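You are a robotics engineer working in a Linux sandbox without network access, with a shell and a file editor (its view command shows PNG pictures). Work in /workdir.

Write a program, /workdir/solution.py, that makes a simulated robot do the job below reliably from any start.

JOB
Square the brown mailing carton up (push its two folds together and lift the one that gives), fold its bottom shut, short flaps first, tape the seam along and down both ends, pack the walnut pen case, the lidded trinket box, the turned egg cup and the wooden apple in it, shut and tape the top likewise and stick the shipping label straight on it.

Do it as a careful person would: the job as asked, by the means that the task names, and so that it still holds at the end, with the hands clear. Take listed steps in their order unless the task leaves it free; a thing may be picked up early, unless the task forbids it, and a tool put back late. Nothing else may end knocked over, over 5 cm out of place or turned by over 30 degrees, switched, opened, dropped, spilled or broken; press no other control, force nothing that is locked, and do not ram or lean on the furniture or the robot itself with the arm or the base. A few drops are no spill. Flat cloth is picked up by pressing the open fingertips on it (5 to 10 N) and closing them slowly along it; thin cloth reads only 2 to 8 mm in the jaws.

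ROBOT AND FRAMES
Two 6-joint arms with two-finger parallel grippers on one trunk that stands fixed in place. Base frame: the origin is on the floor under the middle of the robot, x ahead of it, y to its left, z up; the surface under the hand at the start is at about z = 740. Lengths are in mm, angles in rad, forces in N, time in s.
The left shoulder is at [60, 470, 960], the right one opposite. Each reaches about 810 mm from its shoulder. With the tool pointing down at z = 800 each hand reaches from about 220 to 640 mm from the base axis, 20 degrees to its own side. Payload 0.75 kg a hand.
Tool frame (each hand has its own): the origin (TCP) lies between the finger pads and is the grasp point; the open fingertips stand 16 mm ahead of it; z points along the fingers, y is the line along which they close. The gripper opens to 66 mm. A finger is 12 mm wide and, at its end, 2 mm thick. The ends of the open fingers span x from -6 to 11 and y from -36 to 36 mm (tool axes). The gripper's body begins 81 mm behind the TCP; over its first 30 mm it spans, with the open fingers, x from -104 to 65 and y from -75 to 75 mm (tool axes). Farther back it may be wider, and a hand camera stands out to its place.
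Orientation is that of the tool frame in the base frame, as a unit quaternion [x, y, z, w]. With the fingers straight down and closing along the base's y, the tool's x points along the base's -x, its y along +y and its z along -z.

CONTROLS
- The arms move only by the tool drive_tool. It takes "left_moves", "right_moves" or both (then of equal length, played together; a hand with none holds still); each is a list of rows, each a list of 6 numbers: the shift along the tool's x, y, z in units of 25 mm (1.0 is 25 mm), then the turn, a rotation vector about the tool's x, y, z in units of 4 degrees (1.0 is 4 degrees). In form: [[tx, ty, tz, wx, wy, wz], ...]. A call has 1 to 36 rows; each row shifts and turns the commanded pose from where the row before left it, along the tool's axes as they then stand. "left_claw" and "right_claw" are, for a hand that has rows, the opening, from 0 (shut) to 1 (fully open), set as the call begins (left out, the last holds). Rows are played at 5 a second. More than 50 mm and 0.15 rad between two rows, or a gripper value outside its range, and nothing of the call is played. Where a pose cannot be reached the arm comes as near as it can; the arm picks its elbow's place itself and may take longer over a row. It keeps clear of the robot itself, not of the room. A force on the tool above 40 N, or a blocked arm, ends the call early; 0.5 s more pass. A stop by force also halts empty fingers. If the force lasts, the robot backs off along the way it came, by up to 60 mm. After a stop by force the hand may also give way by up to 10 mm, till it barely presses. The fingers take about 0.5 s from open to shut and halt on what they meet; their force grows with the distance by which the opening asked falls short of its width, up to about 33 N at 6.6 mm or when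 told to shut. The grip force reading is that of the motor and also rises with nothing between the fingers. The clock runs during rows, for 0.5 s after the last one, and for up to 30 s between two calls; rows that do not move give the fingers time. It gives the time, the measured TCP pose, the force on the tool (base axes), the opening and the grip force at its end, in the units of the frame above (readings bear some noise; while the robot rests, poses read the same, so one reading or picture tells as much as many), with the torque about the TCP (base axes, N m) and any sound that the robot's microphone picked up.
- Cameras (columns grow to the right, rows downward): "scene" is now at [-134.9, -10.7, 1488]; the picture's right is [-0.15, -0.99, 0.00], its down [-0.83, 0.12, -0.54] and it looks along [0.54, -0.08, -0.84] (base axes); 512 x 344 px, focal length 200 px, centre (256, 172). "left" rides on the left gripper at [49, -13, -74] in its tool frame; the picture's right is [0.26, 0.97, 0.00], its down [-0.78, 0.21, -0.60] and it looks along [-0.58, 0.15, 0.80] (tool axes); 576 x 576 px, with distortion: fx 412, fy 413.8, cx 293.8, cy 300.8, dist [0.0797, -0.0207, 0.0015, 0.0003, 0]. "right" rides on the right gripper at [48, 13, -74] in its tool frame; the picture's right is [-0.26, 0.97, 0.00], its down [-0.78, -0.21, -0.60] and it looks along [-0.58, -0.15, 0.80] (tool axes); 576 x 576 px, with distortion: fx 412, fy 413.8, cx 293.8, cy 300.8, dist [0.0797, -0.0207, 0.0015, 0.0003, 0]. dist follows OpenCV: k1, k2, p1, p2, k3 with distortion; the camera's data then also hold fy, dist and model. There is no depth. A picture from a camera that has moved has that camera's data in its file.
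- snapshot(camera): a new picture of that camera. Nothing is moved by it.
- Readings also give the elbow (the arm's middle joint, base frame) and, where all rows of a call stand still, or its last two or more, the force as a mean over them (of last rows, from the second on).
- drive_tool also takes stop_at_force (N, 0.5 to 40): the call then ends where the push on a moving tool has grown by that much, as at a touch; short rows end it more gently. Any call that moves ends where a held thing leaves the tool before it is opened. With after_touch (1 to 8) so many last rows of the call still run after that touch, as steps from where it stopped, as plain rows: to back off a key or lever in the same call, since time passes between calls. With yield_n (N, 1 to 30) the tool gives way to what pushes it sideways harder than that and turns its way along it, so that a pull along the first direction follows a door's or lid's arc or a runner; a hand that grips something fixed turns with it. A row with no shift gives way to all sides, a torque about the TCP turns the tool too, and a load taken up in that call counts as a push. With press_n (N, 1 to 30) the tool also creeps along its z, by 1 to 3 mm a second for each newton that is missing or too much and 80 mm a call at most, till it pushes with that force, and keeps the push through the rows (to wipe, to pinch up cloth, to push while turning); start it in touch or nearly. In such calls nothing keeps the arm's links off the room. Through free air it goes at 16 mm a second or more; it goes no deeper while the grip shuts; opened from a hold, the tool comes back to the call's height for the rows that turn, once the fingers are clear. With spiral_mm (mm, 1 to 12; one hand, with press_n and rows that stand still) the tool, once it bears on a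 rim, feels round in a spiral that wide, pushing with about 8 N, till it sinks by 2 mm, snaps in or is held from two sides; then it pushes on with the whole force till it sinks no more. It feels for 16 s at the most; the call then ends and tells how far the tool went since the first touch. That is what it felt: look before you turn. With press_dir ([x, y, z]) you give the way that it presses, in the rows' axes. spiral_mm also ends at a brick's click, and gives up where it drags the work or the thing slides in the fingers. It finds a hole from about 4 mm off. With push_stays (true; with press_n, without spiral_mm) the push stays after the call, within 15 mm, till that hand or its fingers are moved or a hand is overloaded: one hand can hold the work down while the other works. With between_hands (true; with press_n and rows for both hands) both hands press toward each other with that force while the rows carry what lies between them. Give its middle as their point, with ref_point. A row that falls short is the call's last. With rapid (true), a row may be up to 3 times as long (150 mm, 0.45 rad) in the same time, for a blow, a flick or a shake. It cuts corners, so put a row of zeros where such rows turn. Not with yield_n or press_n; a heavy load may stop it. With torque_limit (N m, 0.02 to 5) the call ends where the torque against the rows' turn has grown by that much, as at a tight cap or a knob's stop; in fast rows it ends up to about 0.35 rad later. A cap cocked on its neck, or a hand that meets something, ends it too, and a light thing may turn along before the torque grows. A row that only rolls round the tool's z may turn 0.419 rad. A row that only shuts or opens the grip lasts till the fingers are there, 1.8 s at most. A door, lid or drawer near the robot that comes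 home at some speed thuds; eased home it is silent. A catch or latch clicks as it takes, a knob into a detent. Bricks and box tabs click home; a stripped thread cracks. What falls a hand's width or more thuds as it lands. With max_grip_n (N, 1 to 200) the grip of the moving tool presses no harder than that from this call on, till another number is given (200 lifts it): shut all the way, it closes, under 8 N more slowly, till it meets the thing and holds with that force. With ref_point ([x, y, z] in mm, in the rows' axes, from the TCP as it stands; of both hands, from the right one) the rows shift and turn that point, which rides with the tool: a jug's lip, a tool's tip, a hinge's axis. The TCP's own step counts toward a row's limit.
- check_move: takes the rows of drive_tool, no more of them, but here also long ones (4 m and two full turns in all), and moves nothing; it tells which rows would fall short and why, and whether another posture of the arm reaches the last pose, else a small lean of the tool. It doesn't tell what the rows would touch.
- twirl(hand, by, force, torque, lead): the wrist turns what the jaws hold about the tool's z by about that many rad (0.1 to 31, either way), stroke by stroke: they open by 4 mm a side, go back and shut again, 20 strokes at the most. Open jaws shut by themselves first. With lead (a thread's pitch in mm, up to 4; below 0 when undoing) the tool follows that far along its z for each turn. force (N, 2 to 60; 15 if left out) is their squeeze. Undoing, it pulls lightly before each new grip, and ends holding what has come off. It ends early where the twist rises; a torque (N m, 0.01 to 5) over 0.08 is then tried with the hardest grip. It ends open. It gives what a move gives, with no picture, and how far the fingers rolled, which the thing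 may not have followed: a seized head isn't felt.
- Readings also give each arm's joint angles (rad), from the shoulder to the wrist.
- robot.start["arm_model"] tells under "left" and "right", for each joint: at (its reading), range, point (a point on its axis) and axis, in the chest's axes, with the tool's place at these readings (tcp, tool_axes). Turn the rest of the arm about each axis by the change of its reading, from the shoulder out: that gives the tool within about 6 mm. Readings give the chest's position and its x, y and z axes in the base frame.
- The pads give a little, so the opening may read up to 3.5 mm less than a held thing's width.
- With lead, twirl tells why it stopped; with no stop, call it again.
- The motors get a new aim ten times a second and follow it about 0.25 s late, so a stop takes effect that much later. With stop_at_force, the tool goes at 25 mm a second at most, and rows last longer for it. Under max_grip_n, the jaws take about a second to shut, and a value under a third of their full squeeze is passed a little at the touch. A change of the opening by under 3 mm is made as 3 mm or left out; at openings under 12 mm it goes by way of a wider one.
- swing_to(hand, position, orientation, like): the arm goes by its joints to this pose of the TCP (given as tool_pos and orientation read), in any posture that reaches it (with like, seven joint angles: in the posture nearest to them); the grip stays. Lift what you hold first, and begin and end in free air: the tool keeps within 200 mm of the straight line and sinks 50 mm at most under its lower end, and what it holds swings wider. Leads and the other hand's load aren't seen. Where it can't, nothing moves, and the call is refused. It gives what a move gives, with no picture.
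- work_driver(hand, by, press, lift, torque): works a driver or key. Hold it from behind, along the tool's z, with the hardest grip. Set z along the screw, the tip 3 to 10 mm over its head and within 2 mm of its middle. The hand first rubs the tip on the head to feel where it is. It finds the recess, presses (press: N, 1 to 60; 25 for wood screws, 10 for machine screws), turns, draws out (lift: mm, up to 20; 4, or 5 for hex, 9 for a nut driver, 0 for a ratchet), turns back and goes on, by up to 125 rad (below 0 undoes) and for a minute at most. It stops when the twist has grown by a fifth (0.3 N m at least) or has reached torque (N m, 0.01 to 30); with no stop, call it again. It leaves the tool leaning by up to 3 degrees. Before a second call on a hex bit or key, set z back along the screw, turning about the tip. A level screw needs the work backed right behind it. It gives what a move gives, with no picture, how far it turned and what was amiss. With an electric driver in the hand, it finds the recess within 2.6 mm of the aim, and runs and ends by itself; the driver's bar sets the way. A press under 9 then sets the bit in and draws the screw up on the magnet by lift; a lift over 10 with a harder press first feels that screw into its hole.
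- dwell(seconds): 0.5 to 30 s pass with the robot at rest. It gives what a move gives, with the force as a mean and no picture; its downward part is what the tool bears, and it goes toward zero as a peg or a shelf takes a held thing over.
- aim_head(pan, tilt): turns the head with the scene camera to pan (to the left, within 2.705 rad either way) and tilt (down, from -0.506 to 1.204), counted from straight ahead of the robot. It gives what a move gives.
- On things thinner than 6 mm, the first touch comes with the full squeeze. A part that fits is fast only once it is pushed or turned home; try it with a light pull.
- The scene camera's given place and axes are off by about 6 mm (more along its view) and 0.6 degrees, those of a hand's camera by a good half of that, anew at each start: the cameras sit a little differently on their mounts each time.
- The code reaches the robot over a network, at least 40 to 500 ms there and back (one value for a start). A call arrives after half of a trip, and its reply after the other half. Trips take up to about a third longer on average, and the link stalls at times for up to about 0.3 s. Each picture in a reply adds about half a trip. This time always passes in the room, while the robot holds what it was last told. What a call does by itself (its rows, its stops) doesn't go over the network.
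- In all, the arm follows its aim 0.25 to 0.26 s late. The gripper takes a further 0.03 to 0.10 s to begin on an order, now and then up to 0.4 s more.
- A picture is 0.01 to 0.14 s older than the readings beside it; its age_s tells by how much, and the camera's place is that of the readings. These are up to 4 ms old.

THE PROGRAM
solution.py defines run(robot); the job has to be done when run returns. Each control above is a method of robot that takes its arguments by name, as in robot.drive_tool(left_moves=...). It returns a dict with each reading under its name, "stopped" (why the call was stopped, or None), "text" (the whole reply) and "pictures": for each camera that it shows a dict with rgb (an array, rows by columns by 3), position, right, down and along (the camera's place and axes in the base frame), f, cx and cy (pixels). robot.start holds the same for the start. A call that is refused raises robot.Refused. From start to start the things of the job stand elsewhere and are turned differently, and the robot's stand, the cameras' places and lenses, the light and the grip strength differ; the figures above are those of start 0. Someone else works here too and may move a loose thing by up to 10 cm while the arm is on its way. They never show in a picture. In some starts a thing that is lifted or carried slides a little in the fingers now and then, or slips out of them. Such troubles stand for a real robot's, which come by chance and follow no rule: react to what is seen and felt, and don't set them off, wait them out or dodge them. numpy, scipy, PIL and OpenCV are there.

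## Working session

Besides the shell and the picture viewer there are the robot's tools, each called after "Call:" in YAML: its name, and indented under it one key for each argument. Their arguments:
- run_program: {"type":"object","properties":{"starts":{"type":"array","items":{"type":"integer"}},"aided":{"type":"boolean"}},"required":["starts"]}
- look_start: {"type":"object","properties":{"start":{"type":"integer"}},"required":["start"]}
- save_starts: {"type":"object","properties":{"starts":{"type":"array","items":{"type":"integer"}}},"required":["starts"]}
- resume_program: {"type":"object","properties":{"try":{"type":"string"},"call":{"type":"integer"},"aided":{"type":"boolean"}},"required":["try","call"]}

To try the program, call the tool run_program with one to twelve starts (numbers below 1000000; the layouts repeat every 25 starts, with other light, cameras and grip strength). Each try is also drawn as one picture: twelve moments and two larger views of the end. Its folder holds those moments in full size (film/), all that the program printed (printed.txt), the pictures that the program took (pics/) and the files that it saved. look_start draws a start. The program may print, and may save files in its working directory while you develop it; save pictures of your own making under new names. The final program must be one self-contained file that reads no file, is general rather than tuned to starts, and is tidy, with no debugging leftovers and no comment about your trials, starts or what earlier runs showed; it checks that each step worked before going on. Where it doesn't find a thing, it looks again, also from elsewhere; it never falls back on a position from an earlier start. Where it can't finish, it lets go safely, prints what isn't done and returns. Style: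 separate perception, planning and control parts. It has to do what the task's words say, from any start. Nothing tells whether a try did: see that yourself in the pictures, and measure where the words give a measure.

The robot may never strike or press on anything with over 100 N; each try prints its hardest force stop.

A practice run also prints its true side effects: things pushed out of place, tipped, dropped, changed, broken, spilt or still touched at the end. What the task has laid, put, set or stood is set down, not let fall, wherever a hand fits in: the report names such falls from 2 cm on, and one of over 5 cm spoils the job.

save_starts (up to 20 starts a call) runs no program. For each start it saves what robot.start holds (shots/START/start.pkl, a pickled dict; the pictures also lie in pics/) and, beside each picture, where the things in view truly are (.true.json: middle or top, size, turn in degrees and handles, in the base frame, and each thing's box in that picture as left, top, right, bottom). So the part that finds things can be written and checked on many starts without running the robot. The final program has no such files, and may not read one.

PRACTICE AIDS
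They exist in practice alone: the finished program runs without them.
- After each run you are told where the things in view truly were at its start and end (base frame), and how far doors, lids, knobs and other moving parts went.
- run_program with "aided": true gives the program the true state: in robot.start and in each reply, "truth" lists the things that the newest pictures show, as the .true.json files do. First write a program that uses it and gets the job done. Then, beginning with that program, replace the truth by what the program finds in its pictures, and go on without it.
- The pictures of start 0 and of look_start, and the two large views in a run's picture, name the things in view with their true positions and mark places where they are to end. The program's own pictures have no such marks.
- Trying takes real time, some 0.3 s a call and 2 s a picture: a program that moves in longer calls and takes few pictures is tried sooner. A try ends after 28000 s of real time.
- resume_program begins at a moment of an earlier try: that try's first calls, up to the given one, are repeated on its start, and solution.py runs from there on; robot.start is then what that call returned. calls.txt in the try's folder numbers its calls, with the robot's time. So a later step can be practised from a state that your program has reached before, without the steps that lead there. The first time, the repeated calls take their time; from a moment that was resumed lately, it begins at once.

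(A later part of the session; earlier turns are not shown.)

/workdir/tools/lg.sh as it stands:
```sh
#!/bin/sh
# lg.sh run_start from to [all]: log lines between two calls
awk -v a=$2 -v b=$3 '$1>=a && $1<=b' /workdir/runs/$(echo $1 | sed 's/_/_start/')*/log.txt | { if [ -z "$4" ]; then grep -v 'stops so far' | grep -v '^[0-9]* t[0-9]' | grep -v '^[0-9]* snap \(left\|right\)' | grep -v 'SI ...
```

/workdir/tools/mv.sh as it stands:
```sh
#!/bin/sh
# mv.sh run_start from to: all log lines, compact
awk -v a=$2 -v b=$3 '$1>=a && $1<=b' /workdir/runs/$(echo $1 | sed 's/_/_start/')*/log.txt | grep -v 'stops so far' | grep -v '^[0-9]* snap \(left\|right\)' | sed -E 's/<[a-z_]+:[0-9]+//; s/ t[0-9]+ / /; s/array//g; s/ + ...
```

```bash
cd /workdir && ls src tools && wc -l src/*
```

```text
src:
10_geometry.py
20_arm.py
25_things.py
30_camera.py
32_calibration.py
34_finding.py
40_paths.py
42_routes.py
44_poses.py
46_planner.py
50_control.py
60_cell.py
62_handling.py
64_carton.py
66_taping.py
70_job.py

tools:
build.sh
ed.py
go.sh
guns.py
last.sh
lay.py
lg.sh
mock.py
mock_more.py
mock_more2.py
mockall.sh
mont.py
mv.sh
off.py
pure.py
roll.py
rp.py
sent.py
slots.py
snaps.py
stress.sh
tc.py
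tp.py
tv.py
views.py
vm.py
why.py
   117 src/10_geometry.py
   110 src/20_arm.py
   187 src/25_things.py
   214 src/30_camera.py
   129 src/32_calibration.py
   200 src/34_finding.py
    95 src/40_paths.py
   183 src/42_routes.py
   201 src/44_poses.py
   457 src/46_planner.py
   262 src/50_control.py
   219 src/60_cell.py
   242 src/62_handling.py
   301 src/64_carton.py
   258 src/66_taping.py
   135 src/70_job.py
  3310 total
```

```bash
cd /workdir && W=170 tools/lg.sh 096_183 740 1000 | head -120
```

```text
749 snap scene btf=-16 bw=89 fbf=90 ftf=-14 ltf=104 lw=91 rbf=90 rtf=53 rw=91
749 TRACK fold_flaps:2833<attempt:3286 [382. -80.3 792.2] yaw -47.8 lean 90.0 [-13. 98. -13. 98.] err [-1.7 0.5 0.2] spread 1.3 yaw 0.4 0.1s
749 WAY pinch the long flap room 9 cost 3 left
765 PRINT Trouble with the step 'fold the top shut': a hand is held up.
765 at attempt:3286 > <lambda>:3198 > fold_flaps:2839 > trace:2093
765 PRINT failed at call 765
779 snap scene btf=-16
780 snap scene btf=-16
782 TRACK fold_flaps:2818<attempt:3286 [ 370.3 -102.8 792.2] yaw -34.7 lean 90.0 [-16. 98. -12. 98.] err [-1.5 2.5 0.2] spread 0.0 yaw 0.5 2.3s
783 snap scene btf=-16
785 TRACK raise_flaps:2797<fold_flaps:2821 [ 370.3 -102.9 792.2] yaw -34.7 lean 90.0 [-16. 98. -13. 98.] err [-1.5 2.4 0.2] spread 0.0 yaw 0.5 2.3s
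785 WAY raise the flaps room 48 cost 0 left
785 WAY raise the flaps room 44 cost 0 right
808 snap scene 
810 TRACK raise_flaps:2810<fold_flaps:2821 [389.3 -83.2 792.2] yaw -47.9 lean 90.0 [-16. 98. -14. 98.] err [-0.1 1.3 0.2] spread 0.0 yaw 0.3 2.1s
810 WAY fold the near short flap room 25 cost 10 left
810 WAY fold the far short flap room 15 cost 0 right
844 snap scene btf=-16 bw=90 ftf=-14 ltf=102 lw=90 rbf=90 rtf=70 rw=90
844 TRACK fold_flaps:2833<attempt:3286 [386.4 -83.2 792.2] yaw -48.3 lean 90.0 [-16. 98. -14. 98.] err [-2.1 0.8 -0. ] spread 0.8 yaw -0.1 0.1s
844 WAY pinch the long flap room 14 cost 3 left
859 PRINT Trouble with the step 'fold the top shut': a hand is held up.
859 at attempt:3286 > <lambda>:3198 > fold_flaps:2839 > trace:2093
859 PRINT failed at call 859
873 snap scene btf=-16
874 snap scene btf=-16
876 TRACK fold_flaps:2818<attempt:3286 [ 377.2 -108.1 792.2] yaw -38.3 lean 90.0 [-16. 98. -13. 98.] err [-0.9 1.5 0.2] spread 0.0 yaw 0.9 2.4s
877 snap scene btf=-16
879 TRACK raise_flaps:2797<fold_flaps:2821 [ 377.2 -108.1 792.2] yaw -38.2 lean 90.0 [-16. 98. -13. 98.] err [-1. 1.6 0.2] spread 0.0 yaw 1.0 2.4s
879 WAY raise the flaps room 48 cost 0 left
879 WAY raise the flaps room 43 cost 0 right
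901 snap scene 
903 TRACK raise_flaps:2810<fold_flaps:2821 [388.9 -81.5 792.2] yaw -47.2 lean 90.0 [-16. 98. -14. 98.] err [-0.1 1.6 0.2] spread 0.0 yaw 0.9 2.5s
903 WAY fold the near short flap room 25 cost 10 left
903 WAY fold the far short flap room 14 cost 0 right
937 snap scene btf=-16 bw=90 ftf=-14 ltf=103 lw=90 rbf=90 rtf=74 rw=90
937 TRACK fold_flaps:2833<attempt:3286 [386.4 -82.5 792.2] yaw -47.8 lean 90.0 [-16. 98. -14. 98.] err [-1.5 0. -0.5] spread 0.9 yaw 0.4 0.1s
937 WAY pinch the long flap room 13 cost 3 left
951 PRINT Trouble with the step 'fold the top shut': a hand is held up.
951 at attempt:3286 > <lambda>:3198 > fold_flaps:2839 > trace:2093
951 PRINT failed at call 951
965 snap scene btf=-16
966 snap scene btf=-16
968 TRACK fold_flaps:2818<attempt:3286 [365. -91.8 792.2] yaw -30.5 lean 90.0 [-16. 98. -13. 98.] err [-1.2 1.2 0.2] spread 0.0 yaw 0.6 2.6s
969 snap scene btf=-16
971 TRACK raise_flaps:2797<fold_flaps:2821 [365.1 -91.9 792.2] yaw -30.5 lean 90.0 [-16. 98. -12. 98.] err [-1.1 1.2 0.2] spread 0.0 yaw 0.6 2.5s
971 WAY raise the flaps room 48 cost 0 left
971 WAY raise the flaps room 45 cost 0 right
994 snap scene 
996 TRACK raise_flaps:2810<fold_flaps:2821 [388.2 -82.6 792.2] yaw -48.2 lean 90.0 [-16. 98. -14. 98.] err [0. 1.7 0.2] spread 0.0 yaw 1.0 2.6s
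996 WAY fold the near short flap room 25 cost 10 left
996 WAY fold the far short flap room 15 cost 0 right
```

```bash
cd /workdir && cat src/64_carton.py
```

```text
# ======================================================================================
# The job: working on the carton
# ======================================================================================


def slide(cell, goal):
    """Turns the flat carton as goal is turned, or else shifts it there, with two fingertips on it."""
    body = cell.body
    track_lean(cell)
    start = cell.carton.place
    by = wrap(goal.yaw - start.yaw)
    goal = swung(start, by) if abs(by) > 5 * DEG else Pose(goal.p, start.R)
    way = cell.planner().sliding(start, goal, cell.carton.lean)
    hand = cell.begin(way)
    body.move({hand: way[1]}, 40)
    body.bear_down(hand, 10)
    body.trace({hand: way[2]}, 14, (14, 9), extra=2, press=hand.push)
    body.press({hand: -2 * Z})
    body.move({hand: way[2].backed(60)}, 60, pushes={hand: 0 * Z})
    cell.carton = lying_carton(goal, FLAT_LEAN)


def track_lean(cell):
    """Tracks the lying carton, however far it is opened, and returns its lean in degrees."""
    cell.park()
    shapes = [lying_carton(cell.carton.place, lean * DEG) for lean in (2, 15, 30, 45, 60, 75, 90, 105)]
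    return cell.track(slack=30, shapes=shapes).lean / DEG


def open_out(cell):
    """Pushes the carton's folds together and lifts the right one till the short walls stand at 78
    degrees. Returns with both hands on it."""
    body, left, right = cell.body, cell.left, cell.right
    for look in (True, False):
        place, first = cell.carton.place, min(cell.carton.lean / DEG, 77)
        stop, lift = cell.planner().squaring(cell.carton.place, cell.carton.lean / DEG)
        cell.begin(stop)
        cell.begin(lift)
        if look:
            cell.track(left, right)
    along = place.R[:, 0]

    def raise_fold(leans, push, speed):
        leans = [lean for lean in leans if lean > first - 1]
        if leans:
            diagonal = unit(place.R @ (LONG * X + SHORT * ry(-leans[-1] * DEG)[:, 0]))
            body.move({left: [stop_pose(place, lean) for lean in leans], right: [fold_pose(raised, lean) for lean in leans]},
                      speed, rows=4, pushes={left: max(push - 3, 0.8 * push) * along - 8 * Z, right: -push * diagonal})

    def gives(most):
        for leans, push in (([2], 6), ([2], 13), ([7], 13)):
            raise_fold(leans, push, 20)
        before = right.pose.p
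        for lean, push in ((7, most), (10, most), (14, most - 2), (18, 18), (22, 14), (26, 11), (30, 8)):
            raise_fold([lean], push, 15)
        if first > 8 or 8 < (before - right.pose.p) @ along < 45:
            return True
        raise_fold([22, 14, 7, 2], 6, 30)
        return False

    body.move({left: stop_pose(place, first, 8, 15), right: lift[1].shifted(14 * Z)})
    body.settle(left, right)
    free = max(right.force[2], 0)
    body.move({left: stop_pose(place, first, 8), right: lift[1].shifted(2 * Z)}, 40)
    free = min(right.force[2], free + 2)
    for raised in (place.shifted(up * Z) for up in (0, 1.2, 2.4, 3.6)):    # till the right fingertips clear the table
        body.move({left: stop[1], right: fold_pose(raised, first).shifted(3 * along)}, 20)
        if right.force[2] - free < 7:
            break
    body.settle(right, within=0.6)
    body.press({left: -8 * Z}, 4)
    if not (gives(24) or gives(28)):
        cell.stiff = True
        body.press({left: 0 * Z, right: 0 * Z}, 5)
        body.move({left: [stop_pose(place, first, 18, 4), stop[0]], right: [lift[1].shifted(8 * along), lift[0]]}, 40)
        raise Failed("neither fold gives")
    raise_fold([35, 40, 45, 50], 5, 40)
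    raise_fold([57, 64, 71, 78], 3, 40)


def overfold(cell, last):
    """Goes on from open_out: rolls the right fingers on top of the fold, folds the carton on to
    the lean last (degrees) at most, lets the creases set and the carton spring back."""
    body, left, right, place = cell.body, cell.left, cell.right, cell.carton.place

    def inward(lean, force):
        return {right: -force * place.R @ ry(-lean * DEG)[:, 0]}

    def arc(start, end, count):
        return [overfold_pose(place, lean) for lean in np.linspace(start, end, count)]

    body.move({right: [fold_pose(place, 76, tilt) for tilt in (-30, -10, 10, 30)]}, 100, pushes=inward(55, 3))
    body.move({right: [fold_pose(place, lean, 30) for lean in (81, 86, 92)]}, 30, pushes=inward(60, 6))
    body.move({right: [fold_pose(place, 92, 30 + 18 * share, share) for share in (0.25, 0.5, 0.75, 1)]}, 60, pushes=inward(82, 9))
    body.press({left: 0 * Z})
    body.move({left: [left.aim.shifted(10 * Z - 8 * place.R[:, 0]), left.retreat(170)]})
    body.move({right: arc(94, 112, 6)}, 30)
    body.move({right: arc(116, 133, 6)}, 40, pushes={right: 0 * Z})
    for reached in np.arange(136, last + 2, 2):
        body.move({right: overfold_pose(place, reached)}, 40)
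        if np.linalg.norm(right.force) > 22:    # the creases go no farther
            break
    body.wait(25)
    body.move({right: arc(reached, 100, 6) + [overfold_pose(place, lean).shifted(up * Z)
                                              for lean, up in ((90, 4), (80, 16), (78, 70))]}, 40)
    cell.carton = lying_carton(place @ Pose([-20, 0, 0]), SQUARE)


def stand_up(cell):
    """Stands the lying carton at the place of work, its near end up."""
    body, hand = cell.body, cell.right
    cell.park()
    if cell.track(shapes=[at_work(cell.carton)]).stands:
        return
    way = cell.planner().standing_up(cell.carton)
    cell.begin(way)
    body.move({hand: way[1:3]}, 80)
    body.arrive(hand, way[3], 80)
    body.claw(0, hand)
    if not 0.5 < hand.gap < 9:
        raise Failed("the fingers missed the carton's wall")
    body.move({hand: way[4]}, 60)
    body.move({hand: way[5:-3]})
    body.move({hand: way[-3].shifted(3 * Z)}, 40)
    body.move({hand: hand.aim.shifted(max(-hand.lag[2], 0) * Z)}, 40)    # no deeper than the table lets it
    body.claw(44, hand)
    cell.carton = way.detail
    body.move({hand: way[-2:]}, 80)
    cell.park()
    cell.track()


def tip_over(cell):
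    """Lays the standing carton on its side, its open end toward the robot."""
    body = cell.body
    cell.park()
    if not cell.track(shapes=[tipped(cell.carton)]).stands:
        return
    ways = {cell.begin(way): way for way in cell.planner().tipping(cell.carton)}

    def squeeze(index):
        return {hand: -7 * way.detail[index] for hand, way in ways.items()}

    body.move({hand: way[1].shifted(5 * way.detail[0]) for hand, way in ways.items()}, 60)
    body.settle(*ways)
    body.move({hand: way[1] for hand, way in ways.items()}, 20, rows=8, pushes=squeeze(0))
    body.move({hand: way[2] for hand, way in ways.items()}, 50)
    body.move({hand: way[3:-2] for hand, way in ways.items()}, 70, pushes=squeeze(-1))
    body.move({hand: way[-2] for hand, way in ways.items()}, 30)
    body.move({hand: way[-2].shifted(3 * way.detail[-1]) for hand, way in ways.items()}, 20, rows=6,
              pushes=dict.fromkeys(ways, 0 * Z))
    cell.carton = tipped(cell.carton)
    body.move({hand: way[-1] for hand, way in ways.items()}, 60)
    cell.park()
    cell.track()


def spread_flaps(cell):
    """Bends both long flaps out, so that the gripper fits into the carton."""
    body = cell.body
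    cell.park()
    astray = has_strayed(cell.track(flaps=[0, 2]), 15, 7) or not possible(cell.planner().spreading, cell.carton)
    if astray and possible(cell.planner().raising, cell.carton):
        raise_flaps(cell)
    ways = {cell.begin(way): way for way in cell.planner().spreading(cell.carton)}
    body.move({hand: way[1] for hand, way in ways.items()}, 60)
    body.settle(*ways)
    body.trace({hand: way[2:] for hand, way in ways.items()}, most=(6, 10))
    body.move({hand: [way[8], way[6], way[5], way[5].shifted(50 * Z)] for hand, way in ways.items()}, 60,
              pushes=dict.fromkeys(ways, 0 * Z))
    cell.carton = cell.carton.folded(SPREAD)
    cell.park()
    if cell.track(flaps=[0, 2]).flaps[0, ::2].max() > -45 * DEG:
        raise Failed("the flaps don't stay spread")


def raise_flaps(cell):
    """Brings the long flaps upright, and draws the carton back to its place by them."""
    body = cell.body
    cell.park()
    ways = {cell.begin(way): way for way in cell.planner().raising(cell.track(flaps=[0, 2]))}
    body.move({hand: way[1] for hand, way in ways.items()}, 60)
    body.settle(*ways)
    body.claw(0, *ways)
    if not all(0.5 < hand.gap < 9 for hand in ways):
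        raise Failed("the fingers missed a flap")
    body.trace({hand: way[2:] for hand, way in ways.items()}, most=(6, 8), extra=2)
    body.press(dict.fromkeys(ways, 0 * Z))
    body.claw(30, *ways)
    body.move({hand: hand.retreat(60) for hand in ways})
    cell.carton = at_work(cell.carton)
    cell.carton.flaps[0, ::2] = UPRIGHT * DEG
    cell.park()
    if cell.track(flaps=[0, 2]).flaps[0, ::2].min() < -28 * DEG:
        raise Failed("the flaps don't stay up")


def fold_flaps(cell):
    """Folds the short flaps in, and the long ones so far over them that they keep them down."""
    body, left, right = cell.body, cell.left, cell.right
    cell.park()
    if cell.track(flaps=[0, 2]).flaps[0, 2] > 15 * DEG:    # it keeps the short ones down already
        return pin_flap(cell)
    if has_strayed(cell.carton, 12, 6) or not possible(cell.planner().folding_short, cell.carton):
        raise_flaps(cell)
    carton = cell.carton
    shut, spread = cell.planner().folding_short(carton)
    cell.begin(spread)
    cell.begin(shut)
    body.settle(left, right)
    body.trace({left: shut.poses, right: spread.poses}, astray=12)
    dragged = -4 if cell.packed else -9    # how far the fingertips take the carton along meanwhile
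    body.trace({right: [tip_at(carton.pose([dragged, -22, z]), spread[-1].R) for z in (47, 34)]}, 5)
    body.move({left: [left.aim.backed(25), left.retreat(100)]}, pushes={left: 0 * Z})
    cell.carton.flaps[0, 1::2] = 98 * DEG

    pinch = cell.planner().pinching_long(cell.track())
    cell.begin(pinch)
    body.arrive(left, pinch[1], 60)
    body.claw(0, left)
    if not 0.5 < left.gap < 9:
        raise Failed("the fingers missed the long flap")
    body.trace({left: pinch[2:-2]}, most=(6, 8), astray=12)
    body.move({right: right.aim.shifted(110 * Z)}, pushes={right: 0 * Z})
    cell.carton.flaps[0, 1:] = np.array([88, 62, 88]) * DEG

    def making_way(angles):    # the left fingers lift their flap as the other one passes these angles
        return {left: [pinch[-3].toward(pinch[-2], np.clip((angle - 35) / 25, 0, 1)) for angle in angles]}

    push, holding = cell.planner().pushing_long(cell.track(), -55, 24), left.push
    cell.begin(push)
    body.trace({right: push[1:], **making_way(push.detail[1:])}, 8, (12, 9))
    body.move({right: push[-2:3:-1] + [push[4].backed(60)], **making_way([*push.detail[-2:3:-1], 0])},
              pushes={right: 0 * Z, left: holding})
    cell.carton.flaps[0, 0] = 40 * DEG
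    pin_flap(cell, making_way)
    body.press({left: 0 * Z})
    body.claw(16, left)
    body.move({left: pinch[-1]}, 60)
    cell.carton.flaps[0, 2] = 25 * DEG


def pin_flap(cell, making_way=lambda angles: {}):
    """Presses the right hand's long flap down near its far end, which keeps the carton from sliding."""
    body, hand = cell.body, cell.right
    way = cell.planner().pushing_long(cell.track(), 68, 44)
    cell.begin(way)
    body.trace({hand: way[1:], **making_way(way.detail[1:])}, 10, (6, 8))
    body.press({hand: -13 * Z})
    if (hand.pose.p - way[-1].p)[2] > 7:
        raise Failed("the long flap doesn't go down")
    cell.carton.flaps[0, 0] = SQUARE


def turn_round(cell):
    """Turns the shut carton, stroke by stroke, till it stands as it should for the work on it."""
    body = cell.body
    for _ in range(6):
        cell.park()
        if not has_strayed(cell.track(), np.inf, 8):
            return
        ways = {cell.begin(way): way for way in cell.planner().turning(cell.carton)}
        body.move({hand: way[1] for hand, way in ways.items()}, 60)
        body.settle(*ways)
        body.trace({hand: way[2:-2] for hand, way in ways.items()}, 16, (6, 6))
        cell.carton = ways[cell.left].detail
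        body.move({hand: way[-2:] for hand, way in ways.items()}, 60, pushes=dict.fromkeys(ways, 0 * Z))
    raise Failed("the carton doesn't turn")


def hold_shut(cell):
    """Presses both long flaps down with the left hand, and leaves it there. A carton that has strayed
    is drawn back to its place with both hands meanwhile."""
    body, left, right = cell.body, cell.left, cell.right
    if not right.push.any():
        if has_strayed(cell.carton, np.inf, 20):
            turn_round(cell)
        cell.park()
        cell.carton = cell.carton.folded(np.array([40, 88, 40, 88]))
        cell.track(flaps=[0, 2])
        pin_flap(cell)
    cell.park()
    carton = cell.track(flaps=[2])
    way = cell.planner().holding_shut(carton)
    cell.begin(way)
    body.trace({left: way[1:]}, 9, (6, 12))
    body.press({left: -12 * Z})
    if (left.pose.p - way[-1].p)[2] > 7:
        raise Failed("the flaps don't go down")
    cell.carton = Carton(carton.pose, SQUARE, carton.flaps).folded(90)
    if has_strayed(carton, 25, 8):
        home = at_work(cell.carton)
        shift = home.pose @ carton.pose.inverse()
        body.trace({hand: shift @ hand.aim for hand in (left, right)}, 10, (9, 0), extra=2, press=-10 * Z)
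        body.press({hand: -12 * Z for hand in (left, right)})
        cell.carton = home
    outward = cell.carton.pose.R[:, 0]
    body.move({right: [right.aim.shifted(22 * Z + 4 * outward), right.aim.shifted(70 * Z + 50 * outward)]}, 60,
              pushes={right: 0 * Z})
    cell.park(right)
    cell.track(slack=24)
```

```bash
cd /workdir && tools/mv.sh 096_183 749 766; W=170 tools/lg.sh 096_183 996 1070
```

```text
749 snap scene btf=-16 bw=89 fbf=90 ftf=-14 ltf=104 lw=91 rbf=90 rtf=53 rw=91
749 TRACK fold_flaps:2833 [382 -80 792] yaw -47 lean 90 [-13 98 -13 98] err [-1 0 0] spread 1 yaw 0 0s
749 WAY pinch the long flap room 9 cost 3 left
750 begin:2200| l [268 16 911] lag [0 0 0] F [1 -5 -1] gap 35
752 begin:2200| l [358 79 917] lag [-0 -0 1] F [-2 2 1] gap 35
753 arrive:2116| l [383 45 902] lag [0 -0 1] F [-2 2 1] gap 35
754 settle:2110| l [385 44 903] lag [-1 0 -0] F [0 0 -3] gap 35
755 settle:2110| l [385 47 903] lag [-1 -1 -0] F [3 -2 -2] gap 35
756 settle:2110| l [384 46 903] lag [-0 -1 0] F [1 -1 0] gap 35
757 claw:2122| l [384 46 902] lag [-0 -1 1] F [0 0 4] gap 2
758 trace:2091| l [380 41 903] lag [-1 -1 1] F [-1 4 -2] push [0 -0 0] gap 2
759 trace:2091| l [374 36 904] lag [-1 -1 0] F [-1 2 1] push [-0 -0 1] gap 2
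760 trace:2091| l [369 31 906] lag [-2 -1 -1] F [-2 6 3] push [-0 -1 1] gap 2
761 trace:2091| l [367 27 909] lag [-5 -1 -5] F [0 7 7] push [-0 -1 0] gap 3
762 trace:2091| l [360 21 905] lag [-3 -0 -4] F [0 9 9] push [-2 -1 -2] gap 5
763 trace:2091| l [354 17 902] lag [-2 -0 -5] F [-1 9 12] push [-3 -0 -5] gap 7
764 trace:2091| l [352 13 902] lag [-5 -1 -8] F [-2 12 14] push [-3 -0 -8] gap 9
765 trace:2091| l [352 11 901] lag [-9 -3 -11] F [-2 15 19] push [-5 -0 -8] gap 12
765 PRINT Trouble with the step 'fold the top shut': a hand is held up.
765 at attempt:3286 > <lambda>:3198 > fold_flaps:2839 > trace:2093
765 PRINT failed at call 765
766 release:2497| r [368 -90 838] lag [3 -0 3] F [-1 0 2] gap 65
996 TRACK raise_flaps:2810<fold_flaps:2821 [388.2 -82.6 792.2] yaw -48.2 lean 90.0 [-16. 98. -14. 98.] err [0. 1.7 0.2] spread 0.0 yaw 1.0 2.6s
996 WAY fold the near short flap room 25 cost 10 left
996 WAY fold the far short flap room 15 cost 0 right
1030 snap scene btf=-16 bw=90 ftf=-13 lbf=90 ltf=100 lw=90 rtf=95 rw=90
1030 TRACK fold_flaps:2833<attempt:3286 [381.1 -81.2 792.2] yaw -48.5 lean 90.0 [-16. 98. -14. 98.] err [-1.8 0.5 -0.5] spread 0.9 yaw 0.7 0.1s
1030 WAY pinch the long flap room 8 cost 2 left
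1051 snap scene btf=-16 bw=90 ftf=62 lbf=90 ltf=88 lw=90 rbf=90 rtf=88 rw=90
1051 TRACK fold_flaps:2846<attempt:3286 [379.8 -82.5 792.2] yaw -48.7 lean 90.0 [-16. 88. 62. 88.] err [-1.6 1.3 -0.5] spread 0.8 yaw 0.5 0.1s
1051 WAY fold the long flap room 41 cost 0 right
```

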